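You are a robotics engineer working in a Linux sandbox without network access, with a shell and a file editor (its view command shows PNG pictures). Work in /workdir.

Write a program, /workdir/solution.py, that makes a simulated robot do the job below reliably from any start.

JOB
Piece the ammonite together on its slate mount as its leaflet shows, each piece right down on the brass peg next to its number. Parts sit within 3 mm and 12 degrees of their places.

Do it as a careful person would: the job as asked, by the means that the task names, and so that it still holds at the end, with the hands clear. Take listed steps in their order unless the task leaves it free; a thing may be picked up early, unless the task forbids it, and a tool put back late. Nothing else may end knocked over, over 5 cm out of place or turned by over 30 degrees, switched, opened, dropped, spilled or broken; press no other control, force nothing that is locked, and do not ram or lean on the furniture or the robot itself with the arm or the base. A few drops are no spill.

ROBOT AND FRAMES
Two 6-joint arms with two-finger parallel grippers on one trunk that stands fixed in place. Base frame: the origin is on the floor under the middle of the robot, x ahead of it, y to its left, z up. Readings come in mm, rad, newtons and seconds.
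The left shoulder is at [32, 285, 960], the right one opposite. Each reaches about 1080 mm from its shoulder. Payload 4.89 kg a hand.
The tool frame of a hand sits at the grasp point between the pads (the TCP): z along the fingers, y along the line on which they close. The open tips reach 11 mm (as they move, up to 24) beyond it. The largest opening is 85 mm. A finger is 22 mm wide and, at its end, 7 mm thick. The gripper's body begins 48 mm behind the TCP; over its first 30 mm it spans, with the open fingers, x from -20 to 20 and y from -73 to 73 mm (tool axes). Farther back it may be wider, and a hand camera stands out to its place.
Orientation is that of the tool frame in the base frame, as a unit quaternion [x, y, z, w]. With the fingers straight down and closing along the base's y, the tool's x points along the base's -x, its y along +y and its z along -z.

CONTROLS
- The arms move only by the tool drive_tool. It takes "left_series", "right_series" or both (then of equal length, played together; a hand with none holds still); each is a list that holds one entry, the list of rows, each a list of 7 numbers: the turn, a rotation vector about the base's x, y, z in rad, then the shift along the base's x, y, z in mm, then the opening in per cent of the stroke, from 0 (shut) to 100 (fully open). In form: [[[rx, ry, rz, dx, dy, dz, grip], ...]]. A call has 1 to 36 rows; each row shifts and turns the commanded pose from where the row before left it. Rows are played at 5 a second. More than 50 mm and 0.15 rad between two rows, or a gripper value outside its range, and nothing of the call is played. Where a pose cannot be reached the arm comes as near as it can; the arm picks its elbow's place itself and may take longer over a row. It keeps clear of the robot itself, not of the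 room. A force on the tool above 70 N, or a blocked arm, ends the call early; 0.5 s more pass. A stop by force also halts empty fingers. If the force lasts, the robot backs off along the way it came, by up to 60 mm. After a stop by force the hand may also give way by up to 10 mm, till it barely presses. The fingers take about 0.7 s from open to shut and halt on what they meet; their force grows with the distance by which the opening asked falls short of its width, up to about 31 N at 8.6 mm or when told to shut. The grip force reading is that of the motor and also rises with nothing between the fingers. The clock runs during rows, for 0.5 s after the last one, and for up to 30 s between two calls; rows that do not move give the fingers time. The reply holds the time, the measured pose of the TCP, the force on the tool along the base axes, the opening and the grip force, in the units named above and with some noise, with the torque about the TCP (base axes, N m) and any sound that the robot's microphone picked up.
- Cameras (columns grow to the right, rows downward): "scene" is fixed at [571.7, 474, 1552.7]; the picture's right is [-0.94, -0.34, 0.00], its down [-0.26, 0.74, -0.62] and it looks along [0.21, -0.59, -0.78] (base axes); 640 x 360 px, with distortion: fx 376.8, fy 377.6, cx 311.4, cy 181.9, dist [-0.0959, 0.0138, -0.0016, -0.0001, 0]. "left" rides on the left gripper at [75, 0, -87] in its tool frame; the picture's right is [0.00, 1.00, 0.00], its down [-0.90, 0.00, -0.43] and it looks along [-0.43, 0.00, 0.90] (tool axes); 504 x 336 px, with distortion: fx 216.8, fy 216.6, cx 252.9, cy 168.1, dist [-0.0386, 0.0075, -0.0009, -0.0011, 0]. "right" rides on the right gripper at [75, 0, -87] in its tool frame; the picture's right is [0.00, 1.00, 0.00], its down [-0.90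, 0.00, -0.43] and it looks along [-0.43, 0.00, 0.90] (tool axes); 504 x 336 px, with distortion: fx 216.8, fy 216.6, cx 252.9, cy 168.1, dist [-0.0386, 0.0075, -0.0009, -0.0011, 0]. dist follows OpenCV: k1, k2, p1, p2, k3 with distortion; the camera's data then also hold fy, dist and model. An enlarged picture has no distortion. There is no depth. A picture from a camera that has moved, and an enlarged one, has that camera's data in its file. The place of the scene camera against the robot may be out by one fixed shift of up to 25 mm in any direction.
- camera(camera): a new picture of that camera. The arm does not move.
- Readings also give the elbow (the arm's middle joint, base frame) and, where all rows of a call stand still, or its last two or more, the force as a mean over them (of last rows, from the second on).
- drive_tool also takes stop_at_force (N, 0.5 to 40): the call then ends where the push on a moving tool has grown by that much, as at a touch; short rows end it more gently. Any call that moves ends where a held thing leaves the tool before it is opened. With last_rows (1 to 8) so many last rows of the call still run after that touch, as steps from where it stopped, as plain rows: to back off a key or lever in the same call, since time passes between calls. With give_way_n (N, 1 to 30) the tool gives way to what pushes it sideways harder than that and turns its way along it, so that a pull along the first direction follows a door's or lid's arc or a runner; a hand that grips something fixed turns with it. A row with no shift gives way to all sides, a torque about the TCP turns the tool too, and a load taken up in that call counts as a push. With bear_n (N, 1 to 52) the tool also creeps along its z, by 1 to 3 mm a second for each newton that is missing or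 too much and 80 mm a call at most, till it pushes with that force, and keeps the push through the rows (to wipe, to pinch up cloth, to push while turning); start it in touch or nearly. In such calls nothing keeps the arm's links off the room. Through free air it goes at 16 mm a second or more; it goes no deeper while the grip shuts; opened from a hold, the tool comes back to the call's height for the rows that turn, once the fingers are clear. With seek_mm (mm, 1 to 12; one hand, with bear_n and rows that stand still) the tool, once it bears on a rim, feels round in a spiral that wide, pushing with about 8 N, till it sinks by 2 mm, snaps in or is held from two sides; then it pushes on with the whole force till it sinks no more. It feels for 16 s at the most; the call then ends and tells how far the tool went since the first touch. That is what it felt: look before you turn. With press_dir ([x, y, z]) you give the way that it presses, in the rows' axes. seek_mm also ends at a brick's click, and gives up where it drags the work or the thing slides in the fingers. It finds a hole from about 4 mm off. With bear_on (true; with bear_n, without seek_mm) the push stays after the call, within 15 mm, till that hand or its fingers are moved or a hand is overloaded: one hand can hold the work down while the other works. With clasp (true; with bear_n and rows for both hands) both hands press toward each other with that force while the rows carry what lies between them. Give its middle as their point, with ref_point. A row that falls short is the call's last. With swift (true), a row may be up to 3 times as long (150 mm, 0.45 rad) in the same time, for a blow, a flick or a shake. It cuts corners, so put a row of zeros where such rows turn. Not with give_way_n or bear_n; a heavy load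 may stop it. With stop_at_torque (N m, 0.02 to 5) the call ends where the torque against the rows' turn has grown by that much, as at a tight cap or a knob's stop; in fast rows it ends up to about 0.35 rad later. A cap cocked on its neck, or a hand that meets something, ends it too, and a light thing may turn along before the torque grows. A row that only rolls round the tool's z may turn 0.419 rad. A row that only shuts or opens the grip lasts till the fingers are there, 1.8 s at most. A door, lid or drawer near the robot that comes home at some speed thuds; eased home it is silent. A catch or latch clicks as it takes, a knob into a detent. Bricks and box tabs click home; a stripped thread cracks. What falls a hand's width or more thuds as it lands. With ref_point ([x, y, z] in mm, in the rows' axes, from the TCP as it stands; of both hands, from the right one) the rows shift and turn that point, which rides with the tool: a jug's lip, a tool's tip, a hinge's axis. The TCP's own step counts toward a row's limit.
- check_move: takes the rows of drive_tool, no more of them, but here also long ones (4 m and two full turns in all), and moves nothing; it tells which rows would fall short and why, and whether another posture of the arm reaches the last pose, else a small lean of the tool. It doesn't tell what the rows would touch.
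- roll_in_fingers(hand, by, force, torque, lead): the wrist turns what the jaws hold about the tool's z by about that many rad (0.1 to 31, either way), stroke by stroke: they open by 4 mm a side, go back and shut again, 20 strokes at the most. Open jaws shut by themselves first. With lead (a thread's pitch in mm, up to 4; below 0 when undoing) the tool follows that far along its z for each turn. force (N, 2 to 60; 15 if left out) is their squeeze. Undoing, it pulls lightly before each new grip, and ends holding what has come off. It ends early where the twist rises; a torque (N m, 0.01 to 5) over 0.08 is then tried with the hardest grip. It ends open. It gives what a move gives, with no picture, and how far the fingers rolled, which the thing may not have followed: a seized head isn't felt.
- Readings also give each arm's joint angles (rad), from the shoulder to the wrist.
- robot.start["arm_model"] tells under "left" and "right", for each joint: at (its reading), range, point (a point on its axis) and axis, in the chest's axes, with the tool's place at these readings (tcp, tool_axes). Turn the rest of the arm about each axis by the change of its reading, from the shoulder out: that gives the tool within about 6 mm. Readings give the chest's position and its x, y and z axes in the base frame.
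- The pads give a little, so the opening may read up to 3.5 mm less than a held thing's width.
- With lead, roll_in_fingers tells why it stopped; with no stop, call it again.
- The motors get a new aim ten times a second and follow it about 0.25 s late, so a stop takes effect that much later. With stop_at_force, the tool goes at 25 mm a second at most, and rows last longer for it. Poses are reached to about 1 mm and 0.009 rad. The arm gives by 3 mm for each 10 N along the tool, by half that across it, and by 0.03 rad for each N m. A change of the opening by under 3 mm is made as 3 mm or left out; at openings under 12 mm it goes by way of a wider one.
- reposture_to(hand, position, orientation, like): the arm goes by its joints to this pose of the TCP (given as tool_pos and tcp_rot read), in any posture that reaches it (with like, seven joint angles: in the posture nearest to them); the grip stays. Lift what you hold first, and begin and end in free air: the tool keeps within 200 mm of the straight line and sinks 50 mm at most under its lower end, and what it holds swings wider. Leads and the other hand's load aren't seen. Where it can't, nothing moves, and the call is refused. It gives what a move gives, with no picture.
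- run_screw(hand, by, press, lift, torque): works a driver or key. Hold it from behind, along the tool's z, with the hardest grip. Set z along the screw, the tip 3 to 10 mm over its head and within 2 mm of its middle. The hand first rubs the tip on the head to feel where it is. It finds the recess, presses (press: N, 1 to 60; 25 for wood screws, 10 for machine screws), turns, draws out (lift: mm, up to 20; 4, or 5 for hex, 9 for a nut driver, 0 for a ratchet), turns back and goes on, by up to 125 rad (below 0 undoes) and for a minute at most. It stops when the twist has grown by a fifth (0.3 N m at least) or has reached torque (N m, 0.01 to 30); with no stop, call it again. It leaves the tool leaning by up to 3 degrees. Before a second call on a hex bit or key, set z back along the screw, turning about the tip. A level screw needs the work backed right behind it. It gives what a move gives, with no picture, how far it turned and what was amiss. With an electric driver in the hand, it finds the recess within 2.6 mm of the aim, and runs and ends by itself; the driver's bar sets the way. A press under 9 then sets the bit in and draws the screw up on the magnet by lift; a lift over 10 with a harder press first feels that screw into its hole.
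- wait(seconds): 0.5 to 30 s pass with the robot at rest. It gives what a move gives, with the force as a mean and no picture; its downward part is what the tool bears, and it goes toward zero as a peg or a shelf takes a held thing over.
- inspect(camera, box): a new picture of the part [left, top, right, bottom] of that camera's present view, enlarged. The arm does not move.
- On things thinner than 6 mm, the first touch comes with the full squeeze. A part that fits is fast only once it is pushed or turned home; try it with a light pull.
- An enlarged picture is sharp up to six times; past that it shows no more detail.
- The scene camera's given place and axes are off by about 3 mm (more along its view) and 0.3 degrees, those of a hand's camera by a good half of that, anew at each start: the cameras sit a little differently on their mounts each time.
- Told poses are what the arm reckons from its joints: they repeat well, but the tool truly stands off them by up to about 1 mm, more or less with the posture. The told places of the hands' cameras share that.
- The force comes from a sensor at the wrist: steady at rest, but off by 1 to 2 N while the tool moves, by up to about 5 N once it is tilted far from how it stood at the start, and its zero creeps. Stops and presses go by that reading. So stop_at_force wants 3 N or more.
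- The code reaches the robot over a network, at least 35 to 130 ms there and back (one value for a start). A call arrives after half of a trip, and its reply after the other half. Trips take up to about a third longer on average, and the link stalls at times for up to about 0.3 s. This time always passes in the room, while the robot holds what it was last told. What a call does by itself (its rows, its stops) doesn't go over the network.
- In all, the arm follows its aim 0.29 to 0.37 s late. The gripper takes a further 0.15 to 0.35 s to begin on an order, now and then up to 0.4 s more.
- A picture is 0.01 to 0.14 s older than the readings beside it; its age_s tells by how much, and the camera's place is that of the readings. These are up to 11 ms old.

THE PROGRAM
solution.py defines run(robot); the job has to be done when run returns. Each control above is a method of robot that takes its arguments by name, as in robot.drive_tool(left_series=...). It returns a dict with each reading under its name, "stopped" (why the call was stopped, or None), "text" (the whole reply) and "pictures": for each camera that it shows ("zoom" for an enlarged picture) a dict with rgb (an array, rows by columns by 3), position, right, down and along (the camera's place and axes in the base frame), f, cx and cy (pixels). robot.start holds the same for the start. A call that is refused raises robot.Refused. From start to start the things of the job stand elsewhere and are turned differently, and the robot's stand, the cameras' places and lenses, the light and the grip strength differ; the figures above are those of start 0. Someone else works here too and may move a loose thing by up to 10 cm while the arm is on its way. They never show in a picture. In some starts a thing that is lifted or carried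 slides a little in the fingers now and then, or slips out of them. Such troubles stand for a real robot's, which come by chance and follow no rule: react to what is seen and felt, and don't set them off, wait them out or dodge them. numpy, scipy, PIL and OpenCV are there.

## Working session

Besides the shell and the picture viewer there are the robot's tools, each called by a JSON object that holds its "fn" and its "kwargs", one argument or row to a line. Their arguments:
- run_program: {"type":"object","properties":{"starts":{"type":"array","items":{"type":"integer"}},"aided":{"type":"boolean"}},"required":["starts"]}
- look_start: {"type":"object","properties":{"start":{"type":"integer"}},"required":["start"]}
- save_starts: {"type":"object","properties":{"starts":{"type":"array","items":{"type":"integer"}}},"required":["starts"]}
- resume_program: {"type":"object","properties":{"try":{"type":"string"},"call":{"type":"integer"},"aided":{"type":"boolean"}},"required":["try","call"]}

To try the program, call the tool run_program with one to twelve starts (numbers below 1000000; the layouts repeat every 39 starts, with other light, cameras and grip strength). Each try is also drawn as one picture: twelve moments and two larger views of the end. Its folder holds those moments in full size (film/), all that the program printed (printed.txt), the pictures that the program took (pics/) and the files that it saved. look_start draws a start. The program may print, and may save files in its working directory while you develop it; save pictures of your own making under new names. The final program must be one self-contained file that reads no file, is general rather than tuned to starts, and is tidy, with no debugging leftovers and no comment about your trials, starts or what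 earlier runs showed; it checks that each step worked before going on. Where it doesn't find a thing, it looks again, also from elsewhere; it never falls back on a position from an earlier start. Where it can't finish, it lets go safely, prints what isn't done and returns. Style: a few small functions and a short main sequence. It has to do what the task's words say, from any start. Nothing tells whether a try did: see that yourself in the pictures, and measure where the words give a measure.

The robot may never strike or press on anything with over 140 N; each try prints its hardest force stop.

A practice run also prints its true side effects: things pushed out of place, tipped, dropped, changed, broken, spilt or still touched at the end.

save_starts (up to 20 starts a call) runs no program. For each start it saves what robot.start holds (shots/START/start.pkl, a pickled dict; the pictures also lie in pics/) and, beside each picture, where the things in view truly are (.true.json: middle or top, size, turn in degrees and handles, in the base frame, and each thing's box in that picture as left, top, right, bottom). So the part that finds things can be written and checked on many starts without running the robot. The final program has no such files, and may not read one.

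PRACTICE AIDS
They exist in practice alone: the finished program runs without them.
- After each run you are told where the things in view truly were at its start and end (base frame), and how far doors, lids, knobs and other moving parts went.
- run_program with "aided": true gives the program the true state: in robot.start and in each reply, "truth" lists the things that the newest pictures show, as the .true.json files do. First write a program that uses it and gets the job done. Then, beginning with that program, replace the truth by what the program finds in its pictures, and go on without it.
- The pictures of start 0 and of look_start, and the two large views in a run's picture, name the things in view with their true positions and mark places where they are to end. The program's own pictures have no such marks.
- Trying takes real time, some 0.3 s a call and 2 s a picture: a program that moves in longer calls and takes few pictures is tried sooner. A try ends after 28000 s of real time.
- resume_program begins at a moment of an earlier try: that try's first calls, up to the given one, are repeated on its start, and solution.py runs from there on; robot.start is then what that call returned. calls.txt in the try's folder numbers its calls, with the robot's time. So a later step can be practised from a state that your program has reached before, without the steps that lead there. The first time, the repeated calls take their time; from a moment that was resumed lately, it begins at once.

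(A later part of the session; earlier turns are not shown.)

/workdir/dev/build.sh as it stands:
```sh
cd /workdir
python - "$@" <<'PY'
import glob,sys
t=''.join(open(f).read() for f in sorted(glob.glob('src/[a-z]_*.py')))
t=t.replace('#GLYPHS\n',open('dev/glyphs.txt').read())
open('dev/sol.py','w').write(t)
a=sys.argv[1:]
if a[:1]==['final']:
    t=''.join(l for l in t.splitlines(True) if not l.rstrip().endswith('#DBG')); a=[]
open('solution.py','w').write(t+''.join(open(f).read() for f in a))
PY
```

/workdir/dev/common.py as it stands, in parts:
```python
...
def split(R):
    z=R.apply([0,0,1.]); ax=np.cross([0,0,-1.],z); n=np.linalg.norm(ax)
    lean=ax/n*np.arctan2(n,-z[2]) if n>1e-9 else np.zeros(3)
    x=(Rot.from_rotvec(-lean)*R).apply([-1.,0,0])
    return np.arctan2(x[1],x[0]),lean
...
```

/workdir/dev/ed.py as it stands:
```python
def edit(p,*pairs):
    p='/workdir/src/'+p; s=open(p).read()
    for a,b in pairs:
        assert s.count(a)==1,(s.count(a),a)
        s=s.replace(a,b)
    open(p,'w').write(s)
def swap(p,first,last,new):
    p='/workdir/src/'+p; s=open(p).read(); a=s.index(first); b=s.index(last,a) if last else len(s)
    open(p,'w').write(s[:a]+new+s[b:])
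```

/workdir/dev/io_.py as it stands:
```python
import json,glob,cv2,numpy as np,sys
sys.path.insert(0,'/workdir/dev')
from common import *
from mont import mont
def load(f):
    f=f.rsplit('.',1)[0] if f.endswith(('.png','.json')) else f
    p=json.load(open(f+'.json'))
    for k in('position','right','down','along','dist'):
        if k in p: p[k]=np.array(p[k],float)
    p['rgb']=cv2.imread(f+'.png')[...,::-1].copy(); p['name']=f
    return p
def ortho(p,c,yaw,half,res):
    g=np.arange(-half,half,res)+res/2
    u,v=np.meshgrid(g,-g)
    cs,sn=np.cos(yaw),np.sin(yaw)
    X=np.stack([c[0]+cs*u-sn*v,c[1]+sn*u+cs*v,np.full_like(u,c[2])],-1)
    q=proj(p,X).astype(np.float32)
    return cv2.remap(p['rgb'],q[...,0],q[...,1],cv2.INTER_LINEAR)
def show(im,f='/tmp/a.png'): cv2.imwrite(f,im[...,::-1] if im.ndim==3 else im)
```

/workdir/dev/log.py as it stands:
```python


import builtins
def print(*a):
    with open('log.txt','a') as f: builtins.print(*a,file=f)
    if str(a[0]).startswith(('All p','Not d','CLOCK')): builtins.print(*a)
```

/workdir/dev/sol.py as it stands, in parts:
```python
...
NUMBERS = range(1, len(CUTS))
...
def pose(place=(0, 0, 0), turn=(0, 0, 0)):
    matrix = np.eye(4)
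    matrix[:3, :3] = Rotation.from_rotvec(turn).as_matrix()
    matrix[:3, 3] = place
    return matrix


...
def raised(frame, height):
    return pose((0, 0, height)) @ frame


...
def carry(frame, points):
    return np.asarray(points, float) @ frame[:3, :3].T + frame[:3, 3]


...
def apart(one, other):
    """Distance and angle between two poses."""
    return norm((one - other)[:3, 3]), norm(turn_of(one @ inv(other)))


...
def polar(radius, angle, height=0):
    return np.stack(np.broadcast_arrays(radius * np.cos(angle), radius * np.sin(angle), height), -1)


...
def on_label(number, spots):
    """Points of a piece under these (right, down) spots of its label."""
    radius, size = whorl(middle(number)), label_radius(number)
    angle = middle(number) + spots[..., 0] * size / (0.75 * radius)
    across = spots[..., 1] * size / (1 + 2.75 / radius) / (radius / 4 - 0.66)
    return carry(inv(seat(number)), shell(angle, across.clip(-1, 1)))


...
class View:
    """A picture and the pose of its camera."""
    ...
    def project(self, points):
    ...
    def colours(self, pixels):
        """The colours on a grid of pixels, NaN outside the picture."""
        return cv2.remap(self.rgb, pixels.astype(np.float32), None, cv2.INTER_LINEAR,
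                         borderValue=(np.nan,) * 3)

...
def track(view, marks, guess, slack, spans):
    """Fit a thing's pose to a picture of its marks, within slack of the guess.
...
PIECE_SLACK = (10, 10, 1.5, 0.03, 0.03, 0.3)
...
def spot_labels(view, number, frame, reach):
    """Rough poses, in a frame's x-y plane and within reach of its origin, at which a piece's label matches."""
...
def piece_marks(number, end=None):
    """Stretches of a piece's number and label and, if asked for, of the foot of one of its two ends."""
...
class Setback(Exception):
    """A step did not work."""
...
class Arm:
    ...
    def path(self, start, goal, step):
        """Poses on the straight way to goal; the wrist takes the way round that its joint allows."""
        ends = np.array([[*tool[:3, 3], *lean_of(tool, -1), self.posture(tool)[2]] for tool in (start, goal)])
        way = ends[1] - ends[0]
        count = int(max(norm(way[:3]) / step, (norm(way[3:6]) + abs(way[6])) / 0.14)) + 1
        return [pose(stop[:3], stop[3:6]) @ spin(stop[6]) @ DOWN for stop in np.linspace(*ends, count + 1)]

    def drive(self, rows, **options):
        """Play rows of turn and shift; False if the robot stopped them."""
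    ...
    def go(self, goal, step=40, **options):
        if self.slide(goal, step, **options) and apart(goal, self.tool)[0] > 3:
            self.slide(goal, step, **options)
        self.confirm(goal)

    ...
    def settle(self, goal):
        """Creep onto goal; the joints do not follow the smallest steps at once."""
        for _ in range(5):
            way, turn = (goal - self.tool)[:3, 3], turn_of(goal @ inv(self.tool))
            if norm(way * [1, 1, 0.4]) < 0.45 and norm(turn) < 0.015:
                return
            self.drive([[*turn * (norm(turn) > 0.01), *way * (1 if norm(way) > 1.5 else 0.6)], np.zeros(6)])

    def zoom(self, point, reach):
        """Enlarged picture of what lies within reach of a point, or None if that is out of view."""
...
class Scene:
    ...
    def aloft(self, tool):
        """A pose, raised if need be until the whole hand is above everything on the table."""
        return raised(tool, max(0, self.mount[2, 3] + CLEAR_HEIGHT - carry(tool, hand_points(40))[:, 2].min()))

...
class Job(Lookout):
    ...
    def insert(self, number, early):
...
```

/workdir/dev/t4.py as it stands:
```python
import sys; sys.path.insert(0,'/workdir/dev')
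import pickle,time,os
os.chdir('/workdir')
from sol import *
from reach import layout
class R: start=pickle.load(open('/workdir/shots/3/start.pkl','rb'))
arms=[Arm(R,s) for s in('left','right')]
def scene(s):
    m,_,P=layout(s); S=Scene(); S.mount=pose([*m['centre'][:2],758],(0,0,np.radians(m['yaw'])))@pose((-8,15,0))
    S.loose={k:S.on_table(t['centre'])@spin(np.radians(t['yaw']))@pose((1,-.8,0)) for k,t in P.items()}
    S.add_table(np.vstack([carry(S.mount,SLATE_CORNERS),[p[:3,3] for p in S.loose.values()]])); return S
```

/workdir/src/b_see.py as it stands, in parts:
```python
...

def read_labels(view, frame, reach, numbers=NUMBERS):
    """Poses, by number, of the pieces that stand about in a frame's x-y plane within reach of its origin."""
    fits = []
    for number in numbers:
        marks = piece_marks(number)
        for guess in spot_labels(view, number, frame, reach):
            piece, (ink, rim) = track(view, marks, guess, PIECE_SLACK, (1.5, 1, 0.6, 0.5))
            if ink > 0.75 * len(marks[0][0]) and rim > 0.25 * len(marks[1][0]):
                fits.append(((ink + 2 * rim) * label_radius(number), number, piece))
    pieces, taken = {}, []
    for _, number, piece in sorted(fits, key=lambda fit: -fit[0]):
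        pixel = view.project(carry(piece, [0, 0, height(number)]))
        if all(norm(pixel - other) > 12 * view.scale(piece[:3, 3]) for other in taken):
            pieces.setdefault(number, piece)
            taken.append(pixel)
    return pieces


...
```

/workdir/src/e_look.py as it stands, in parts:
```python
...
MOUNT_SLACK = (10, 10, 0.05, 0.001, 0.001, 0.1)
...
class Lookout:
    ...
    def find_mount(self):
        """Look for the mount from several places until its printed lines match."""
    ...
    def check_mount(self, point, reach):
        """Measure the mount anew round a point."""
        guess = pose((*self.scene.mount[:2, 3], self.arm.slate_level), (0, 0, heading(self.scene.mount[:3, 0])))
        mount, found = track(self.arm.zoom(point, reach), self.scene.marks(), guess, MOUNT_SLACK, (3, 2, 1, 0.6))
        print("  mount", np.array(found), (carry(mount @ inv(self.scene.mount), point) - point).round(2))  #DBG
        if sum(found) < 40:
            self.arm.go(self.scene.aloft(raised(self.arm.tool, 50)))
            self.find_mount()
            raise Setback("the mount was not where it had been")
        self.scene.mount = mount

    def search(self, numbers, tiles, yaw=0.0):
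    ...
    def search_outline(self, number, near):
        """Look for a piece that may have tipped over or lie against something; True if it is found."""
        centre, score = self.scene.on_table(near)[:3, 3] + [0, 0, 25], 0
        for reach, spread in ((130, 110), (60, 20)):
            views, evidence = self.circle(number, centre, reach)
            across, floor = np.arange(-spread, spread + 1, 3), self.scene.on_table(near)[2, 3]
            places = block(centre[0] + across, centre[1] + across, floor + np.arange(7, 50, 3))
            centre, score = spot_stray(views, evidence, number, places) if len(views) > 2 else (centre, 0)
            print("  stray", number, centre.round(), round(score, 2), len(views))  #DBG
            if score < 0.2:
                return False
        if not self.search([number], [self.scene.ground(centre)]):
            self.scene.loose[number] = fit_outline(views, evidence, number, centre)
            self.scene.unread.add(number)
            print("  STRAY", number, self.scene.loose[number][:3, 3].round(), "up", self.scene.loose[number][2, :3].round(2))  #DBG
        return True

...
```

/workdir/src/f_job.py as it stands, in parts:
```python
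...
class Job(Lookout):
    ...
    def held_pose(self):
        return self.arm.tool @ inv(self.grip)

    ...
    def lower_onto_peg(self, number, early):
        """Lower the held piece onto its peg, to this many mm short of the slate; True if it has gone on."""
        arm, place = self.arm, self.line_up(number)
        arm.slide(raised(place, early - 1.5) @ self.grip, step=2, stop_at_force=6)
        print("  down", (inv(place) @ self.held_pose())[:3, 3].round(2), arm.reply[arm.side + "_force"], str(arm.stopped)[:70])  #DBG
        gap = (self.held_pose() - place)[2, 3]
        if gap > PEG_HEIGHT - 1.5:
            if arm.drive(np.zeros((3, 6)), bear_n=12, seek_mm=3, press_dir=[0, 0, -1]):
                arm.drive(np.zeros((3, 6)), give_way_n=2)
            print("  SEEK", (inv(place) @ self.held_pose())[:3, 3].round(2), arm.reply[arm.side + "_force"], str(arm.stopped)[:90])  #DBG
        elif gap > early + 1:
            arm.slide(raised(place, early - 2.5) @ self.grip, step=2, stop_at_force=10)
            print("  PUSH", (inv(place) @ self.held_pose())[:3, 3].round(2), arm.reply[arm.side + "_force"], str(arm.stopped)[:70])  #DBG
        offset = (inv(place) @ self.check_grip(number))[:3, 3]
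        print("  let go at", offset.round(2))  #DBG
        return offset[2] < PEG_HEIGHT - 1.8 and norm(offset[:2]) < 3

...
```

```bash
cd /workdir && export OMP_NUM_THREADS=1 OPENBLAS_NUM_THREADS=1; cat > dev/t18.py <<'EOF'
import sys; sys.path.insert(0,'/workdir/dev')
from io_ import load
from t4 import *
import glob,os
rows=[]
for run in sys.argv[2:]:
    S=scene(int(run.split('start')[-1]))
    fs=sorted(glob.glob(run+'/pics/*zoom.png'),key=lambda f:int(os.path.basename(f).split('_')[0]))[11:40]
    for f in fs:
        v=View(load(f))
        if v.camera[2,3]<990: continue
        c=v.camera[:3,3]; d=v.camera[:3,:3]@[*((np.array([252,168])-v.centre)/v.focal),1]; at=c+d*(768-c[2])/d[2]; frame=pose((*at[:2],740))
        for number in NUMBERS:
            marks=piece_marks(number)
            for guess in spot_labels(v,number,frame,88):
                piece,(ink,rim)=track(v,marks,guess,PIECE_SLACK,(1.5,1,.6,.5))
                if ink<0.6*len(marks[0][0]): continue
                ok=number in S.loose and np.less(apart(piece,S.loose[number]),(7,.3)).all()
                near=[k for k,p in S.loose.items() if apart(piece,p)[0]<14]
                rad=np.array([.8,.9,1,1.1,1.2,1.3])[:,None]
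                ring=v.colours(v.project(carry(piece,on_label(number,polar(rad,np.arange(60)*np.pi/30)[...,:2])))).min(2)
                rows.append((run[-7:],f[-12:-9],number,ok,round(ink/len(marks[0][0]),2),rim,near,piece[:3,3].round(),ring))
pickle.dump(rows,open(sys.argv[1],'wb'))
EOF
bash dev/build.sh dev/log.py
(python dev/t18.py /tmp/rA.pkl runs/015_start16 runs/015_start23 runs/014_start0 &  python dev/t18.py /tmp/rB.pkl runs/015_start5 runs/015_start7 runs/014_start10 runs/014_start3; wait)
python - <<'EOF'
import pickle,numpy as np
rows=pickle.load(open('/tmp/rA.pkl','rb'))+pickle.load(open('/tmp/rB.pkl','rb'))
print(len(rows))
for r in rows:
    if (r[3] and r[5]<20) or (not r[3] and r[4]>0.85):
        print(r[:8], np.nanmin(r[8],1).round(), np.nanmedian(r[8],1).round())
EOF
```

```text
743
('start16', '039', 3, np.True_, np.float64(0.97), np.int64(9), [3], array([ 712., -390.,  741.])) [236. 224. 175. 123. 105.  97.] [244. 244. 242. 236. 229. 222.]
('start16', '041', 9, np.True_, np.float64(0.99), np.int64(10), [9], array([ 857., -362.,  740.])) [202. 243. 202. 153. 130. 118.] [251. 251. 251. 246. 246. 246.]
('start16', '051', 3, np.False_, np.float64(0.97), np.int64(5), [13], array([ 965., -274.,  739.])) [148. 102.  95.  85.  68.  57.] [246. 223. 179. 182. 168. 166.]
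('start16', '051', 10, np.False_, np.float64(0.86), np.int64(40), [13], array([ 962., -271.,  744.])) [227. 234. 158.  74.  59.  53.] [251. 242. 187. 119. 106. 107.]
('start16', '051', 12, np.False_, np.float64(0.89), np.int64(40), [13], array([ 960., -270.,  743.])) [225. 231. 160.  77.  61.  52.] [251. 241. 188. 116. 105. 106.]
('start16', '054', 6, np.True_, np.float64(0.99), np.int64(15), [6], array([ 888., -249.,  741.])) [217. 246. 195. 132. 122. 100.] [253. 251. 242. 224. 208. 199.]
('start16', '054', 9, np.False_, np.float64(0.86), np.int64(6), [6], array([ 886., -253.,  739.])) [180. 157. 107.  99.  81.  62.] [248. 249. 236. 199. 162. 142.]
('start16', '056', 1, np.False_, np.float64(0.97), np.int64(11), [11], array([ 707., -247.,  741.])) [221. 203. 181. 146. 100.  83.] [252. 249. 238. 216. 197. 180.]
('start16', '081', 1, np.False_, np.float64(0.9), np.int64(10), [14], array([708., 200., 741.])) [105. 129. 130.  67.  55.  53.] [252. 249. 246. 222. 136. 102.]
('start16', '084', 1, np.False_, np.float64(0.92), np.int64(10), [12], array([799., 258., 740.])) [40. 24. 34. 28. 21. 21.] [153. 151. 146. 135. 129. 115.]
('start16', '084', 2, np.False_, np.float64(0.97), np.int64(7), [12], array([803., 252., 740.])) [71. 51. 29. 20. 37. 58.] [149. 146. 123. 114. 120. 110.]
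('start16', '084', 13, np.False_, np.float64(0.87), np.int64(40), [12], array([796., 251., 739.])) [133. 142.  96.  59.  58.  61.] [150. 149. 112.  83.  86.  91.]
('start23', '041', 3, np.True_, np.float64(0.99), np.int64(16), [3], array([ 815., -261.,  740.])) [252. 248. 209. 133. 103.  88.] [254. 252. 245. 231. 220. 217.]
('start23', '049', 1, np.False_, np.float64(1.0), np.int64(10), [], array([1027., -168.,  741.])) [119.  78.  91. 104.  95.  85.] [254. 253. 250. 243. 199. 133.]
('start23', '049', 3, np.False_, np.float64(0.95), np.int64(6), [13], array([1024., -162.,  739.])) [142.  86.  88. 102.  91.  79.] [250. 235. 188. 180. 139. 122.]
('start23', '049', 12, np.False_, np.float64(0.86), np.int64(40), [13], array([1015., -165.,  742.])) [248. 239. 150.  87.  71.  70.] [254. 246. 195. 112. 103. 106.]
('start23', '051', 10, np.False_, np.float64(0.87), np.int64(40), [13], array([1018., -166.,  743.])) [248. 228. 165. 100.  84.  79.] [253. 243. 203. 122. 109. 109.]
('start23', '051', 12, np.False_, np.float64(0.94), np.int64(40), [13], array([1016., -166.,  742.])) [249. 231. 166. 101.  84.  79.] [253. 242. 196. 120. 107. 110.]
('start23', '054', 1, np.False_, np.float64(0.93), np.int64(15), [11], array([ 748., -106.,  741.])) [166.  93.  90.  60.  50.  52.] [254. 253. 250. 227. 190. 205.]
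('start23', '054', 6, np.False_, np.float64(0.87), np.int64(8), [9], array([ 759., -175.,  740.])) [145. 145. 139.  28.  44.  88.] [220. 218. 215. 188. 191. 202.]
('start23', '064', 5, np.False_, np.float64(0.86), np.int64(8), [6], array([1017.,  -20.,  739.])) [ 87.  50. 134. 126.  86.  76.] [238. 230. 215. 203. 176. 167.]
('start23', '064', 9, np.False_, np.float64(0.87), np.int64(7), [6], array([1013.,  -21.,  739.])) [85. 76. 74. 50. 74. 71.] [215. 198. 184. 157. 126.  96.]
('start23', '066', 9, np.False_, np.float64(0.86), np.int64(6), [6], array([1014.,  -22.,  739.])) [73. 69. 67. 60. 67. 67.] [201. 190. 172. 151. 111.  97.]
('start23', '082', 1, np.False_, np.float64(0.88), np.int64(12), [14], array([690., 249., 741.])) [ 97.  92. 114.  67.  64.  56.] [254. 253. 251. 232. 130. 101.]
('start23', '084', 1, np.False_, np.float64(0.98), np.int64(11), [12], array([814., 362., 741.])) [51. 52. 43. 66. 66. 34.] [234. 227. 221. 201. 198. 197.]
('start23', '084', 2, np.False_, np.float64(0.99), np.int64(7), [12], array([812., 368., 740.])) [112.  63.  42.  48.  71.  96.] [233. 223. 206. 189. 191. 197.]
('start23', '084', 13, np.False_, np.float64(0.88), np.int64(39), [12], array([806., 360., 738.])) [218. 212. 153.  88.  85.  81.] [238. 236. 184. 156. 164. 167.]
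('start23', '087', 1, np.False_, np.float64(0.97), np.int64(11), [10], array([863., 255., 741.])) [49. 51. 47. 49. 59. 44.] [239. 237. 235. 232. 145.  96.]
('start23', '096', 2, np.False_, np.float64(1.0), np.int64(9), [12], array([812., 362., 740.])) [118.  65.  48.  47.  65.  92.] [239. 233. 212. 192. 200. 195.]
('start23', '096', 13, np.False_, np.float64(0.86), np.int64(40), [12], array([805., 363., 739.])) [218. 224. 164. 111. 108.  99.] [242. 238. 202. 183. 185. 186.]
('_start0', '048', 3, np.False_, np.float64(0.91), np.int64(5), [13], array([1021., -234.,  738.])) [43. 44. 57. 32. 69. 64.] [251. 236. 184. 212. 142. 139.]
('_start0', '048', 10, np.False_, np.float64(0.88), np.int64(40), [13], array([1015., -233.,  743.])) [249. 242. 152.  93.  81.  73.] [255. 248. 197. 126. 121. 122.]
('_start0', '048', 12, np.False_, np.float64(0.86), np.int64(40), [13], array([1013., -233.,  741.])) [252. 241. 168.  92.  82.  73.] [255. 249. 191. 127. 121. 123.]
('_start0', '050', 3, np.False_, np.float64(0.95), np.int64(7), [13], array([1023., -235.,  739.])) [86. 34. 58. 46. 76. 71.] [246. 235. 190. 187. 141. 138.]
('_start0', '050', 10, np.False_, np.float64(0.87), np.int64(40), [13], array([1015., -233.,  742.])) [223. 239. 129.  88.  78.  70.] [254. 246. 191. 124. 117. 117.]
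('_start0', '050', 12, np.False_, np.float64(0.88), np.int64(40), [13], array([1013., -233.,  741.])) [230. 237. 160.  90.  81.  71.] [254. 246. 190. 121. 116. 117.]
('_start0', '055', 1, np.False_, np.float64(0.98), np.int64(15), [11], array([ 719., -256.,  740.])) [141.  69.  77.  66.  60.  74.] [253. 254. 249. 217. 191. 205.]
('_start0', '083', 2, np.False_, np.float64(0.94), np.int64(6), [12], array([813., 233., 740.])) [146.  97.  69.  78. 102. 108.] [197. 192. 173. 164. 159. 158.]
('_start5', '050', 1, np.False_, np.float64(0.86), np.int64(11), [], array([1006., -119.,  741.])) [38. 52. 61. 22. 50. 34.] [199. 196. 194. 194. 171. 126.]
('_start5', '050', 2, np.False_, np.float64(0.9), np.int64(15), [13], array([1000., -124.,  740.])) [79. 48. 29. 22. 46. 46.] [203. 195. 163. 131. 109.  81.]
('_start5', '050', 3, np.False_, np.float64(0.96), np.int64(7), [13], array([1000., -124.,  738.])) [68. 35. 23. 17. 45. 45.] [198. 171. 129. 113.  83.  80.]
('_start5', '050', 9, np.False_, np.float64(0.86), np.int64(7), [6], array([ 899., -103.,  739.])) [109.  72.  71.  47.  53.  68.] [186. 158. 152. 142. 139. 119.]
('_start5', '050', 10, np.False_, np.float64(0.86), np.int64(40), [13], array([ 993., -124.,  743.])) [179. 190. 113.  46.  41.  40.] [199. 198. 137.  65.  59.  62.]
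('_start5', '050', 12, np.False_, np.float64(0.91), np.int64(40), [13], array([ 991., -124.,  741.])) [179. 187. 110.  43.  40.  41.] [199. 198. 133.  64.  59.  61.]
('_start5', '052', 9, np.False_, np.float64(0.91), np.int64(7), [6], array([ 897., -102.,  739.])) [113.  79.  78.  61.  77.  80.] [202. 179. 164. 161. 156. 133.]
('_start5', '057', 1, np.False_, np.float64(0.93), np.int64(18), [11], array([716.,  -2., 741.])) [144.  84.  90.  57.  49.  54.] [250. 246. 234. 172. 158. 145.]
('_start5', '080', 2, np.False_, np.float64(1.0), np.int64(8), [12], array([709., 293., 741.])) [65. 49. 37. 30. 47. 70.] [247. 238. 222. 209. 205. 201.]
('_start5', '083', 1, np.False_, np.float64(0.97), np.int64(12), [10], array([881., 257., 741.])) [21. 14. 15. 22. 34.  8.] [242. 239. 238. 228. 155.  97.]
('_start5', '118', 1, np.False_, np.float64(1.0), np.int64(40), [], array([ 755., -149.,  741.])) [216. 204. 122.  44.  36.  30.] [239. 225. 167. 116.  99.  83.]
('_start7', '041', 6, np.False_, np.float64(0.87), np.int64(7), [9], array([ 840., -376.,  740.])) [127. 125. 125.  66.  71. 109.] [228. 223. 206. 194. 200. 204.]
('_start7', '044', 6, np.False_, np.float64(0.89), np.int64(7), [9], array([ 835., -376.,  741.])) [132. 133. 127.  56.  67.  80.] [221. 223. 202. 194. 187. 195.]
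('_start7', '051', 3, np.False_, np.float64(0.99), np.int64(5), [13], array([ 892., -296.,  738.])) [13. 12. 19. 32. 33. 38.] [180. 174. 113. 142. 122.  75.]
('_start7', '051', 5, np.False_, np.float64(0.9), np.int64(7), [6], array([ 994., -172.,  739.])) [ 51.  31. 108. 113.  68.  75.] [207. 188. 177. 153. 140. 132.]
('_start7', '051', 8, np.False_, np.float64(0.87), np.int64(7), [6], array([ 990., -173.,  739.])) [ 50.  20. 111. 108.  69.  71.] [203. 179. 164. 155. 139. 130.]
('_start7', '051', 9, np.False_, np.float64(0.87), np.int64(8), [6], array([ 990., -172.,  739.])) [70. 79. 76. 35. 50. 79.] [179. 161. 147. 135. 132. 128.]
('_start7', '051', 10, np.False_, np.float64(0.88), np.int64(40), [13], array([ 891., -290.,  745.])) [163. 177. 115.  35.  29.  30.] [188. 186. 136.  61.  56.  58.]
('_start7', '051', 12, np.False_, np.float64(0.87), np.int64(40), [13], array([ 890., -290.,  743.])) [165. 177. 111.  35.  29.  31.] [188. 187. 131.  61.  56.  60.]
('_start7', '064', 8, np.False_, np.float64(0.87), np.int64(8), [6], array([ 991., -174.,  739.])) [ 26.   9. 116.  71.  61.  69.] [195. 175. 158. 145. 134. 122.]
('_start7', '064', 9, np.False_, np.float64(0.86), np.int64(10), [6], array([ 992., -171.,  740.])) [64. 71. 53. 12. 35. 67.] [173. 156. 138. 130. 123. 121.]
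('_start7', '066', 9, np.False_, np.float64(0.87), np.int64(7), [6], array([ 990., -171.,  740.])) [71. 66. 68. 12. 16. 73.] [172. 162. 141. 129. 115. 111.]
('_start7', '083', 1, np.False_, np.float64(0.97), np.int64(9), [12], array([827., 261., 741.])) [126.  86.  92. 120.  98. 120.] [254. 254. 252. 248. 245. 239.]
('_start7', '083', 1, np.False_, np.float64(0.86), np.int64(7), [14], array([740., 156., 741.])) [116. 133. 132. 108.  76.  70.] [254. 253. 253. 251. 236. 182.]
('_start7', '083', 2, np.False_, np.float64(0.93), np.int64(10), [12], array([833., 261., 739.])) [208. 166.  87. 104. 128. 130.] [254. 252. 249. 236. 248. 246.]
('start10', '040', 6, np.False_, np.float64(0.9), np.int64(5), [9], array([ 868., -303.,  740.])) [136. 135. 132.  45.  39.  99.] [213. 210. 196. 186. 191. 197.]
('start10', '048', 1, np.False_, np.float64(0.92), np.int64(10), [], array([1070., -146.,  741.])) [59. 53. 53. 45. 60. 61.] [231. 228. 219. 189. 129.  98.]
('start10', '048', 3, np.False_, np.float64(0.96), np.int64(7), [], array([1069., -140.,  739.])) [94. 42. 52. 57. 66. 66.] [228. 216. 156. 151. 133. 114.]
('start10', '048', 10, np.False_, np.float64(0.9), np.int64(40), [13], array([1058., -147.,  743.])) [215. 218. 135.  72.  63.  58.] [235. 228. 174.  99.  89.  92.]
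('start10', '048', 12, np.False_, np.float64(0.89), np.int64(40), [13], array([1056., -148.,  742.])) [212. 218. 131.  72.  63.  60.] [235. 228. 170. 100.  90.  91.]
('start10', '053', 9, np.False_, np.float64(0.92), np.int64(7), [6], array([ 827., -227.,  739.])) [127.  90.  78.  41.  39.  71.] [196. 192. 178. 151. 110. 103.]
('start10', '055', 1, np.False_, np.float64(0.93), np.int64(15), [11], array([ 732., -154.,  741.])) [150.  70.  92.  61.  51.  43.] [250. 246. 239. 234. 197. 217.]
('start10', '075', 1, np.False_, np.float64(0.86), np.int64(11), [14], array([707., 190., 741.])) [71. 72. 69. 62. 41. 37.] [225. 224. 217. 209. 111.  70.]
('start10', '083', 1, np.False_, np.float64(0.93), np.int64(11), [12], array([750., 277., 740.])) [ 83.  60.  89. 103.  98.  74.] [233. 229. 224. 218. 202. 193.]
('start10', '083', 2, np.False_, np.float64(0.96), np.int64(7), [12], array([751., 270., 740.])) [144. 100.  68.  70.  92. 111.] [232. 227. 203. 193. 195. 195.]
('_start3', '041', 9, np.True_, np.float64(0.99), np.int64(15), [9], array([ 778., -237.,  739.])) [198. 246. 200. 135. 125. 117.] [253. 253. 251. 245. 245. 237.]
('_start3', '049', 1, np.False_, np.float64(0.93), np.int64(8), [13], array([1030., -146.,  741.])) [126. 120. 106. 114.  76.  61.] [250. 247. 237. 219. 191. 146.]
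('_start3', '049', 3, np.False_, np.float64(0.93), np.int64(4), [13], array([1031., -153.,  738.])) [142.  78.  74.  62.  50.  48.] [247. 229. 191. 202. 181. 179.]
('_start3', '049', 10, np.False_, np.float64(0.88), np.int64(40), [13], array([1021., -150.,  743.])) [244. 235. 147.  62.  51.  45.] [253. 244. 188. 122. 107. 104.]
('_start3', '051', 1, np.False_, np.float64(0.93), np.int64(12), [13], array([1032., -147.,  740.])) [148. 135. 132. 118.  72.  58.] [233. 228. 216. 197. 174. 144.]
('_start3', '051', 2, np.False_, np.float64(0.86), np.int64(10), [13], array([1034., -154.,  740.])) [167. 113.  98.  77.  64.  48.] [234. 229. 213. 203. 184. 176.]
('_start3', '051', 3, np.False_, np.float64(0.92), np.int64(6), [13], array([1032., -154.,  739.])) [129. 102.  77.  63.  47.  43.] [231. 216. 197. 191. 183. 192.]
('_start3', '051', 10, np.False_, np.float64(0.88), np.int64(40), [13], array([1022., -151.,  742.])) [225. 216. 135.  66.  47.  41.] [243. 228. 182. 125. 104. 102.]
('_start3', '051', 12, np.False_, np.float64(0.87), np.int64(40), [13], array([1019., -151.,  741.])) [226. 208. 149.  73.  48.  42.] [243. 229. 176. 124. 102. 103.]
('_start3', '054', 6, np.False_, np.float64(0.86), np.int64(4), [9], array([ 779., -234.,  740.])) [140. 123. 116.  89.  45.  75.] [222. 224. 221. 216. 205. 199.]
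('_start3', '056', 1, np.False_, np.float64(0.86), np.int64(16), [11], array([651., -76., 740.])) [210. 166. 126. 109.  89.  70.] [250. 249. 232. 188. 174. 158.]
('_start3', '059', 1, np.False_, np.float64(0.92), np.int64(17), [11], array([651., -85., 740.])) [214. 174. 144. 103.  83.  60.] [252. 251. 236. 186. 178. 169.]
('_start3', '082', 1, np.False_, np.float64(0.93), np.int64(9), [12], array([734., 321., 741.])) [49. 41. 47. 50. 48. 48.] [233. 233. 230. 230. 221. 218.]
('_start3', '082', 2, np.False_, np.float64(1.0), np.int64(9), [12], array([727., 323., 741.])) [123.  66.  45.  37.  42.  64.] [238. 233. 212. 201. 193. 182.]
('_start3', '084', 13, np.False_, np.float64(0.86), np.int64(40), [10], array([893., 267., 739.])) [185. 189. 109.  40.  38.  36.] [204. 200. 128.  67.  64.  62.]
```

```bash
cd /workdir && grep -h "SEEK" runs/014_*/log.txt runs/015_*/log.txt | cut -c1-150 | tr -s ' ' | head -50; grep -h "  mount \[" runs/014_*/log.txt runs/015_*/log.txt | sed 's/[][]/ /g' | awk '{print $2+$3}' | sort -n | head -40 | tr '\n' ' '; cat dev/x_drop.py
```

```text
 SEEK [-1.53 0.44 0.51] [1.7, 0.3, 1.0] stopped in row 3 (right hand): it sank and bears again, or is held from two sides; the com
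 SEEK [-2.14 0.52 -0.05] [-0.8, -0.6, 1.9] stopped in row 3 (left hand): it sank and bears again, or is held from two sides; the comm
 SEEK [-1.85 0.69 -0.48] [-0.4, -0.4, 1.4] stopped in row 3 (left hand): it sank and bears again, or is held from two sides; the comm
 SEEK [ 1.98 -0.84 -0.46] [0.2, -0.2, 1.4] stopped in row 3 (left hand): it sank and bears again, or is held from two sides; the comm
 SEEK [-1.79 -1.28 -0.27] [-1.2, 1.0, 1.5] stopped in row 3 (left hand): it sank and bears again, or is held from two sides; the comm
 SEEK [-1.94 0.49 0.68] [-0.4, -0.6, 1.0] stopped in row 3 (left hand): it sank and bears again, or is held from two sides; the comm
 SEEK [ 1.68 1.51 -0.05] [0.1, 0.9, 2.2] stopped in row 3 (left hand): it sank and bears again, or is held from two sides; the comm
 SEEK [-1.56 -0.81 0.27] [-0.3, 0.3, 1.1] stopped in row 3 (left hand): it sank and bears again, or is held from two sides; the comm
 SEEK [ 0.29 -0.47 0.74] [-0.3, 0.5, 2.3] stopped in row 3 (right hand): it sank and bears again, or is held from two sides; the com
 SEEK [1.17 2.4 0.15] [-0.1, -0.4, 2.9] stopped in row 3 (left hand): it sank and bears again, or is held from two sides; the comm
 SEEK [0.7 0.99 2.17] [0.2, 0.7, 3.1] stopped in row 3 (left hand): it sank and bears again, or is held from two sides; the comm
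 SEEK [2.12 0.03 1.77] [-0.6, 0.3, 1.0] stopped in row 3 (left hand): it sank and bears again, or is held from two sides; the comm
 SEEK [3.03 0.55 0.91] [12.2, 3.7, 7.4] None
27 74 79 80 83 87 88 91 92 104 110 115 116 118 122 127 128 130 131 134 141 141 142 142 144 144 151 153 154 157 159 168 173 176 186 189 197 201 215 218 

def run(robot):
    import pickle
    job=Job(robot); S=job.scene; job.survey()
    rng=np.random.default_rng(1)
    spots={1:(-80,-125,0,-1),2:(70,-125,0,-1),4:(0,95,0,1),5:(-117,-60,-1,0),6:(133,-70,1,0),8:(-117,30,-1,0),9:(133,20,1,0),12:(-5,-125,0,-1),14:(-80,95,0,1),13:(80,95,0,1)}
    pegs={3:13,7:11,10:5,11:8}
    at={}
    for k in NUMBERS:
        try:
            arm,hold,stop=job.approach(k); job.pick(arm,k,hold)
            if k in spots:
                x,y,dx,dy=spots[k]; o=rng.uniform(0.1,0.45)*height(k); p=(x+dx*o,y+dy*o,0)
            else: p=seat(pegs[k])[:3,3]+polar(rng.uniform(.3,.5)*height(k),rng.uniform(0,7))
            for i in range(30):
                goal=S.mount@pose(p,(0,0,rng.uniform(0,7)))
                if arm.reaches(raised(goal,60)@job.grip): break
            job.bring(arm,k,raised(goal,25)); arm.go(raised(goal,16)@job.grip,step=5,stop_at_force=5)
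            arm.grip(arm.width+14); arm.go(raised(arm.tool,70))
            S.loose[k]=raised(goal,-8); at[k]=goal; print('DROP',k,goal[:3,3].round(),round(np.degrees(heading(goal[:3,0]))))
        except Setback as e: print('X',k,e); job.let_go()
    shots=[]
    for k,g in at.items():
        t=g[:3,3]+[0,0,5]; arm=job.arm_for(t)
        for yaw,tilt in np.radians([(0,10),(-120,45),(-60,50),(0,50),(60,50),(120,45)]):
            tool=arm.gaze(t,heading(t-arm.root)+yaw,tilt,230)
            if not arm.reaches(tool): print('skip',k,yaw); continue
            if not arm.slide(tool): print('stopped',arm.stopped)
            v=arm.zoom(t,60)
            if v: shots.append((k,np.degrees(yaw),np.degrees(tilt),v.rgb.astype(np.uint8),v.camera,v.focal,v.centre))
    pickle.dump((S.mount,at,shots),open('drops.pkl','wb'))
    job.active.park()grep: runs/014_*/log.txt: No such file or directory
grep: runs/014_*/log.txt: No such file or directory
```

```bash
cd /workdir && ls runs/014_start0 runs/015_start7; cat dev/stat.py; python dev/stat.py runs/015_start7 runs/015_start23 2>&1 | cut -c1-200
```

```text
runs/014_start0:
calls.txt
film
film.png
pics
printed.txt
solution.py

runs/015_start7:
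calls.txt
film
film.png
log.txt
pics
printed.txt
solution.py
import sys,re,glob,numpy as np
def arr(s): return np.array([float(x) for x in re.findall(r'-?\d+\.?\d*(?:e-?\d+)?',s)])
rows=[]
for f in sys.argv[1:]:
    cur=None
    for l in open(f+'/log.txt'):
        m=re.match(r'plan (\d+) (\w+) \S+\(p(\S+) c(\S+) y(\S+) l(\S+) e(\d)',l)
        if m: cur=dict(run=f[-10:],k=int(m[1]),arm=m[2],p=int(m[3]),y=abs(int(m[5]))>90,e=int(m[7]),seek=0)
        elif cur is None: continue
        elif l.startswith('  down') and 'D' not in cur: cur['D']=arr(l)[:3]
        elif l.startswith('  SEEK'): cur['seek']=1
        elif l.startswith('  let go'): cur['L']=arr(l)[:3]
        elif l.startswith('  RESULT') and 'L' in cur and 'none' not in l: cur['R']=arr(l)[1:7]; rows.append(cur); cur=None
for a in('left','right'):
    for y in(True,False):
        r=[x for x in rows if x['arm']==a and x['y']==y]
        if not r: continue
        print(a,y,len(r),'seek',sum(x['seek'] for x in r),'R mean',np.mean([x['R'] for x in r],0).round(2),'sd',np.std([x['R'] for x in r],0).round(2))
        s=[x for x in r if x['seek']]
        if s: print('    seek: D',np.mean([x['D'] for x in s],0).round(2),'R',np.mean([x['R'] for x in s],0).round(2),[x['k'] for x in s])
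left True 13 seek 8 R mean [ 0.07 -0.24  0.17 -0.12  0.08  0.08] sd [0.42 0.42 0.27 0.23 0.22 0.37]
    seek: D [ 0.15 -0.02  6.56] R [ 0.16 -0.12  0.17 -0.06  0.15  0.05] [2, 8, 9, 10, 12, 2, 8, 12]
left False 5 seek 2 R mean [ 0.06  0.34 -0.04 -0.12 -0.02 -0.1 ] sd [0.19 0.52 0.17 0.27 0.12 0.5 ]
    seek: D [-0.05 -0.13  6.15] R [ 0.14  0.03  0.03 -0.15 -0.15 -0.4 ] [5, 6]
right True 7 seek 1 R mean [-0.22  0.02  0.17 -0.04  0.26 -0.43] sd [0.28 0.17 0.36 0.17 0.34 0.52]
    seek: D [ 0.12 -0.35  5.83] R [ 0.27  0.21  0.   -0.3   0.1  -0.4 ] [6]
right False 3 seek 0 R mean [ 0.33  0.14  0.2  -0.23 -0.03 -0.33] sd [0.2  0.28 0.27 0.12 0.12 0.9 ]
```

```bash
cd /workdir && grep -B4 -A3 "SEEK" runs/015_start7/log.txt runs/015_start23/log.txt -h | cut -c1-130 | tr -s ' ' | sed 's/stopped in row//' | head -110
```

```text
 mount [297 154] [ 0.5 -0.74 -0.61]
 mount [299 175] [-0.24 -0.17 0.03]
 in hand [ 0.1 0.36 -0.29] [ 0.4 -0.2 -0. ] 21.1 [-0.5, 0.6, 0.5]
 down [-0.07 0.26 6.85] [-0.1, 0.0, 0.9]  5 (left hand): the force on the tool changed by as much
 SEEK [ 1.68 1.51 -0.05] [0.1, 0.9, 2.2]  3 (left hand): it sank and bears again, or is held from two sides; the c
 in hand [-0.15 -0.51 0.34] [-0.8 0.5 0.2] 21.1 [0.1, 0.9, 2.2]
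 let go at [-0.78 0.33 -0.02]
 RESULT 2 [-0.48 0.27 -0.12] [0.3 0.4 0. ]
--
 mount [204 60] [-0.44 0.09 -0.17]
 mount [203 70] [0.43 0.03 0.07]
 in hand [-0.02 0.01 0.01] [-0. 0. -0.1] 28.1 [-0.1, 0.4, -0.1]
 down [-0.54 -0.48 5.67] [-0.7, 0.8, -0.1]  5 (left hand): the force on the tool changed by as much
 SEEK [-1.56 -0.81 0.27] [-0.3, 0.3, 1.1]  3 (left hand): it sank and bears again, or is held from two sides; the 
 in hand [-0.1 0.85 0.77] [0.8 0.3 0.5] 28.1 [-0.3, 0.3, 1.1]
 let go at [0.15 1.15 0.6 ]
 RESULT 5 [0.43 0.56 0.14] [-0. -0.2 -0.7]
--
 mount [102 84] [-0.05 1.14 0.58]
 mount [85 56] [-0.01 -0.02 0.05]
 in hand [-0.17 -1.46 1.01] [-1.5 0.2 0.6] 29.5 [0.0, 0.8, 1.1]
 down [ 0.12 -0.35 5.83] [0.2, -0.4, 1.4]  5 (right hand): the force on the tool changed by as muc
 SEEK [ 0.29 -0.47 0.74] [-0.3, 0.5, 2.3]  3 (right hand): it sank and bears again, or is held from two sides; the
 in hand [ 0.14 1.29 -0.92] [ 0.7 0. -0.5] 29.5 [-0.3, 0.5, 2.3]
 let go at [ 0.37 0.44 -0.29]
 RESULT 6 [ 0.27 0.21 -0. ] [-0.3 0.1 -0.4]
--
 mount [57 31] [-0.15 -0.67 -0.6 ]
 mount [ 53 148] [ 0.25 -0.35 -0.04]
 in hand [ 0.1 0.37 -0.26] [ 0.4 -0.2 -0. ] 34.4 [-0.2, 0.8, 0.1]
 down [0.37 0.07 7.35] [-0.3, 0.2, 1.3]  4 (left hand): the force on the tool changed by as much
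 SEEK [1.17 2.4 0.15] [-0.1, -0.4, 2.9]  3 (left hand): it sank and bears again, or is held from two sides; the co
 in hand [-0. -0.1 0.11] [ 0.1 -0.1 0.3] 34.4 [-0.1, -0.4, 2.9]
 let go at [ 0.48 0.53 -0.21]
 RESULT 8 [0.39 0.36 0.34] [ 0.1 -0.1 0.1]
--
 mount [54 68] [-0.09 -0.2 0.05]
 mount [ 38 104] [0.09 0.19 0.08]
 in hand [-0.01 -0.05 0.02] [-0.1 0. 0.1] 37.2 [-0.8, 1.0, -0.4]
 down [0.25 0.02 7.06] [-0.9, 1.6, 0.6]  5 (left hand): the force on the tool changed by as much
 SEEK [0.7 0.99 2.17] [0.2, 0.7, 3.1]  3 (left hand): it sank and bears again, or is held from two sides; the comm
 in hand [ 0.03 0.18 -0.05] [ 0.5 -0.3 -0.3] 37.2 [0.2, 0.7, 3.1]
 let go at [-0.66 -0.4 1.69]
 RESULT 9 [-0.44 -0.06 -0.33] [ 0. 0.3 -0.4]
--
 mount [65 50] [-0.36 -0.47 -0.06]
 mount [ 45 109] [0.34 0.35 0.01]
 in hand [ 0.03 -1.61 1.03] [-1.4 -0.2 0.6] 38.9 [-1.0, 0.8, -0.4]
 down [1.21 0.01 6.46] [0.0, 1.5, -0.2]  4 (left hand): the force on the tool changed by as much
 SEEK [2.12 0.03 1.77] [-0.6, 0.3, 1.0]  3 (left hand): it sank and bears again, or is held from two sides; the com
 in hand [ 0.09 1.02 -0.74] [ 0.6 -0.2 -0.2] 38.9 [-0.6, 0.3, 1.0]
 let go at [ 0.37 -0.34 0.6 ]
 RESULT 10 [ 0.42 -0.12 0.47] [-0.3 0.1 0.3]
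--
 mount [28 63] [ 0.52 -1.33 -0.59]
 mount [61 83] [ 0.26 -0.03 0.01]
 in hand [ 0.18 -0.15 0.08] [-0.1 -0.3 0.3] 44.4 [-1.2, 0.5, -0.3]
 down [ 1.27 -0.37 6.23] [-0.6, 0.3, -0.5]  5 (left hand): the force on the tool changed by as much
 SEEK [3.03 0.55 0.91] [12.2, 3.7, 7.4] None
 in hand [-0.19 -0.12 -0.15] [-0.1 0.4 -0. ] 44.4 [12.2, 3.7, 7.4]
 let go at [ 0.98 -0.11 0.48]
 RESULT 12 [0.8 0.35 0.37] [-0.3 0.1 0.2]
--
 mount [305 199] [-0.53 1.62 -2.74]
 mount [271 180] [0.11 0.04 0.13]
 in hand [ 0.01 0.01 -0.01] [-0. -0. 0.] 21.6 [0.3, 0.5, -1.4]
 down [-1.29 0.55 5.72] [1.7, -1.5, 0.4]  6 (left hand): the force on the tool changed by as much
 SEEK [-1.85 0.69 -0.48] [-0.4, -0.4, 1.4]  3 (left hand): it sank and bears again, or is held from two sides; the
 in hand [-0.02 0.06 0.05] [ 0.1 0.2 -0.2] 21.6 [-0.4, -0.4, 1.4]
 let go at [ 0.35 -0.35 -0.15]
 RESULT 2 [ 0.27 -0.36 0.04] [ 0.1 0.4 -0.4]
--
 mount [146 51] [ 0.13 0.17 -0.03]
 mount [178 74] [-0.08 -0.22 0.07]
 in hand [0.02 0.01 0.01] [-0. -0. -0.] 29.6 [-0.4, -0.8, -0.3]
 down [0.44 0.22 6.63] [-0.3, 0.0, 0.4]  5 (left hand): the force on the tool changed by as much
 SEEK [ 1.98 -0.84 -0.46] [0.2, -0.2, 1.4]  3 (left hand): it sank and bears again, or is held from two sides; the 
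 in hand [-0.02 0.86 0.79] [0.8 0.2 0.1] 29.6 [0.2, -0.2, 1.4]
 let go at [-0.23 0.48 0.56]
 RESULT 6 [-0.14 -0.5 -0.09] [-0.3 -0.1 -0.1]
--
 mount [62 91] [-0.85 1.77 -2.82]
 mount [40 88] [ 0.09 0.1 -0. ]
 in hand [-0.02 -0.08 0.05] [-0.1 0. 0.1] 34.9 [-0.5, 0.9, -1.2]
 down [ 0.59 -0.42 6.93] [-0.5, -0.2, 0.7]  5 (left hand): the force on the tool changed by as much
 SEEK [-1.79 -1.28 -0.27] [-1.2, 1.0, 1.5]  3 (left hand): it sank and bears again, or is held from two sides; the 
 in hand [ 0.09 0.19 -0.05] [-0.2 -0.1 -0.1] 34.9 [-1.2, 1.0, 1.5]
 let go at [-0.23 -0.18 -0.04]
 RESULT 8 [-0.15 -0.29 0.01] [ 0. -0.1 -0.3]
--
 mount [34 76] [ 0.52 0.2 -0.06]
 mount [55 79] [-0.2 -0.03 0.13]
 in hand [ 0.01 -0.41 0.24] [-0.4 -0.1 0. ] 44.9 [-0.1, -0.1, -1.1]
 down [-1.11 -0.31 5.85] [0.1, -1.0, 0.2]  5 (left hand): the force on the tool changed by as much
 SEEK [-1.94 0.49 0.68] [-0.4, -0.6, 1.0]  3 (left hand): it sank and bears again, or is held from two sides; the
 in hand [ 0.07 0.3 -0.35] [-0.2 -0.3 -0.3] 44.9 [-0.4, -0.6, 1.0]
 let go at [ 0.35 -0.54 0.42]
 RESULT 12 [ 0.43 -1.11 0.6 ] [-0.4 0.1 0.9]
```

```bash
cd /workdir/dev && python - <<'EOF'
from ed import *
edit('b_see.py',
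('''def read_labels(view, frame, reach, numbers=NUMBERS):''',
'''def in_glare(view, number, piece):
    """Whether a label is so bright all round that its edge may not show on pale stone."""
    margin = on_label(number, polar(0.9, np.linspace(0, 2 * np.pi, 60))[None, :, :2])
    return view.colours(view.project(carry(piece, margin))).min() > 205


def read_labels(view, frame, reach, numbers=NUMBERS):'''),
('''            if ink > 0.75 * len(marks[0][0]) and rim > 0.25 * len(marks[1][0]):
''','''            legible, edged = ink / len(marks[0][0]), rim / len(marks[1][0])
            if (legible > 0.75 and edged > 0.25) or (legible > 0.9 and in_glare(view, number, piece)):
'''))
edit('e_look.py',
('''        mount, found = track(self.arm.zoom(point, reach), self.scene.marks(), guess, MOUNT_SLACK, (3, 2, 1, 0.6))
        print("  mount", np.array(found), (carry(mount @ inv(self.scene.mount), point) - point).round(2))  #DBG
        if sum(found) < 40:
            self.arm.go(self.scene.aloft(raised(self.arm.tool, 50)))
            self.find_mount()
            raise Setback("the mount was not where it had been")
        self.scene.mount = mount
''','''        for view in filter(None, (self.arm.zoom(point, size) for size in (reach, 2 * reach))):
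            mount, found = track(view, self.scene.marks(), guess, MOUNT_SLACK, (3, 2, 1, 0.6))
            print("  mount", np.array(found), (carry(mount @ inv(self.scene.mount), point) - point).round(2))  #DBG
            if sum(found) >= 40:
                self.scene.mount = mount
                return
        self.arm.go(self.scene.aloft(raised(self.arm.tool, 50)))
        self.find_mount()
        raise Setback("the mount was not where it had been")
'''),
('if len(views) > 2 else','if len(views) > 3 else'))
edit('f_job.py',
('''            if arm.drive(np.zeros((3, 6)), bear_n=12, seek_mm=3, press_dir=[0, 0, -1]):
                arm.drive(np.zeros((3, 6)), give_way_n=2)
''','''            ran_out = arm.drive(np.zeros((3, 6)), bear_n=12, seek_mm=3, press_dir=[0, 0, -1])
            if ran_out:
                arm.settle(raised(place, max(early, (self.held_pose() - place)[2, 3])) @ self.grip)
'''))
EOF
cd /workdir; python - <<'EOF'
import pickle,numpy as np
d=pickle.load(open('dev/strays.pkl','rb'))
print(type(d), len(d))
print(d if not isinstance(d,(tuple,list)) else [type(x) for x in d])
EOF
```

```text
<class 'dict'> 12
{1: array([[-1.96765382e-01, -8.83043084e-01,  4.26049642e-01,
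         5.80302928e+02],
       [-1.05105727e-01,  4.51038484e-01,  8.86294010e-01,
         6.84472534e+01],
       [-9.74800580e-01,  1.29611722e-01, -1.81561644e-01,
         7.50054039e+02],
       [ 0.00000000e+00,  0.00000000e+00,  0.00000000e+00,
         1.00000000e+00]]), 2: array([[-3.75277571e-01, -3.98818284e-01,  8.36726192e-01,
         5.78486279e+02],
       [ 5.43493494e-03,  9.01740190e-01,  4.32244249e-01,
        -7.64091958e+01],
       [-9.26896546e-01,  1.66759124e-01, -3.36235316e-01,
         7.52782494e+02],
       [ 0.00000000e+00,  0.00000000e+00,  0.00000000e+00,
         1.00000000e+00]]), 3: array([[ 1.25164815e-01,  8.92391899e-01,  4.33555611e-01,
         7.12213650e+02],
       [ 5.65611946e-02, -4.42699636e-01,  8.94884274e-01,
         3.08473360e+00],
       [ 9.90522388e-01, -8.74856010e-02, -1.05885170e-01,
         7.72373068e+02],
       [ 0.00000000e+00,  0.00000000e+00,  0.00000000e+00,
         1.00000000e+00]]), 4: array([[ 8.81338300e-01, -3.39942541e-01,  3.28149158e-01,
         8.93529866e+02],
       [ 3.12102640e-01, -1.02568441e-01, -9.44495451e-01,
         9.19947807e+01],
       [ 3.54731931e-01,  9.34836234e-01,  1.56994689e-02,
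         7.51401938e+02],
       [ 0.00000000e+00,  0.00000000e+00,  0.00000000e+00,
         1.00000000e+00]]), 5: array([[-3.49971654e-02, -7.82193546e-01, -6.22051810e-01,
         6.90912745e+02],
       [-1.87059735e-01, -6.06305702e-01,  7.72917882e-01,
         1.41133342e+02],
       [-9.81724938e-01,  1.43410781e-01, -1.25097936e-01,
         7.53723465e+02],
       [ 0.00000000e+00,  0.00000000e+00,  0.00000000e+00,
         1.00000000e+00]]), 6: array([[ 3.94385633e-01,  8.53192727e-01, -3.41353399e-01,
         6.94049819e+02],
       [ 4.49158547e-01, -5.03040617e-01, -7.38381160e-01,
        -1.54931504e+02],
       [-8.01696060e-01,  1.37885124e-01, -5.81610798e-01,
         7.61573538e+02],
       [ 0.00000000e+00,  0.00000000e+00,  0.00000000e+00,
         1.00000000e+00]]), 7: array([[ 7.99812408e-01,  5.95692111e-01,  7.38310281e-02,
         7.22722398e+02],
       [-5.92528305e-01,  7.63862495e-01,  2.55781738e-01,
         7.09934987e+01],
       [ 9.59704099e-02, -2.48324381e-01,  9.63911138e-01,
         7.63080548e+02],
       [ 0.00000000e+00,  0.00000000e+00,  0.00000000e+00,
         1.00000000e+00]]), 9: array([[ 9.95994664e-01, -8.26731679e-02,  3.40554794e-02,
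         8.02786652e+02],
       [ 8.90376066e-02,  8.82207487e-01, -4.62365931e-01,
        -1.30278982e+02],
       [ 8.18125734e-03,  4.63546218e-01,  8.86034971e-01,
         7.51604944e+02],
       [ 0.00000000e+00,  0.00000000e+00,  0.00000000e+00,
         1.00000000e+00]]), 10: array([[ 9.22936156e-01, -3.81047754e-01,  5.46942517e-02,
         7.66512416e+02],
       [ 3.68020235e-01,  8.31712547e-01, -4.15710652e-01,
        -3.49725344e+01],
       [ 1.12915715e-01,  4.03802982e-01,  9.07850865e-01,
         7.64943948e+02],
       [ 0.00000000e+00,  0.00000000e+00,  0.00000000e+00,
         1.00000000e+00]]), 11: array([[-9.05144441e-01,  3.41399890e-01,  2.53297564e-01,
         8.25443022e+02],
       [-3.49607924e-01, -9.36801170e-01,  1.33366761e-02,
         2.82200875e+01],
       [ 2.41842594e-01, -7.64832172e-02,  9.67296478e-01,
         7.64524134e+02],
       [ 0.00000000e+00,  0.00000000e+00,  0.00000000e+00,
         1.00000000e+00]]), 12: array([[ 5.31224231e-01, -6.62721186e-01, -5.27827099e-01,
         6.35085781e+02],
       [ 7.71792483e-01,  6.35521688e-01, -2.11789397e-02,
         2.40309840e+01],
       [ 3.49481301e-01, -3.96122222e-01,  8.49087749e-01,
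         7.52903517e+02],
       [ 0.00000000e+00,  0.00000000e+00,  0.00000000e+00,
         1.00000000e+00]]), 13: array([[-9.57736302e-02,  1.64716713e-02,  9.95266847e-01,
         8.88528541e+02],
       [ 9.49950113e-01, -2.97178552e-01,  9.63311484e-02,
        -5.79888430e+01],
       [ 2.97358695e-01,  9.54679838e-01,  1.28146027e-02,
         7.61846704e+02],
       [ 0.00000000e+00,  0.00000000e+00,  0.00000000e+00,
         1.00000000e+00]])}
```

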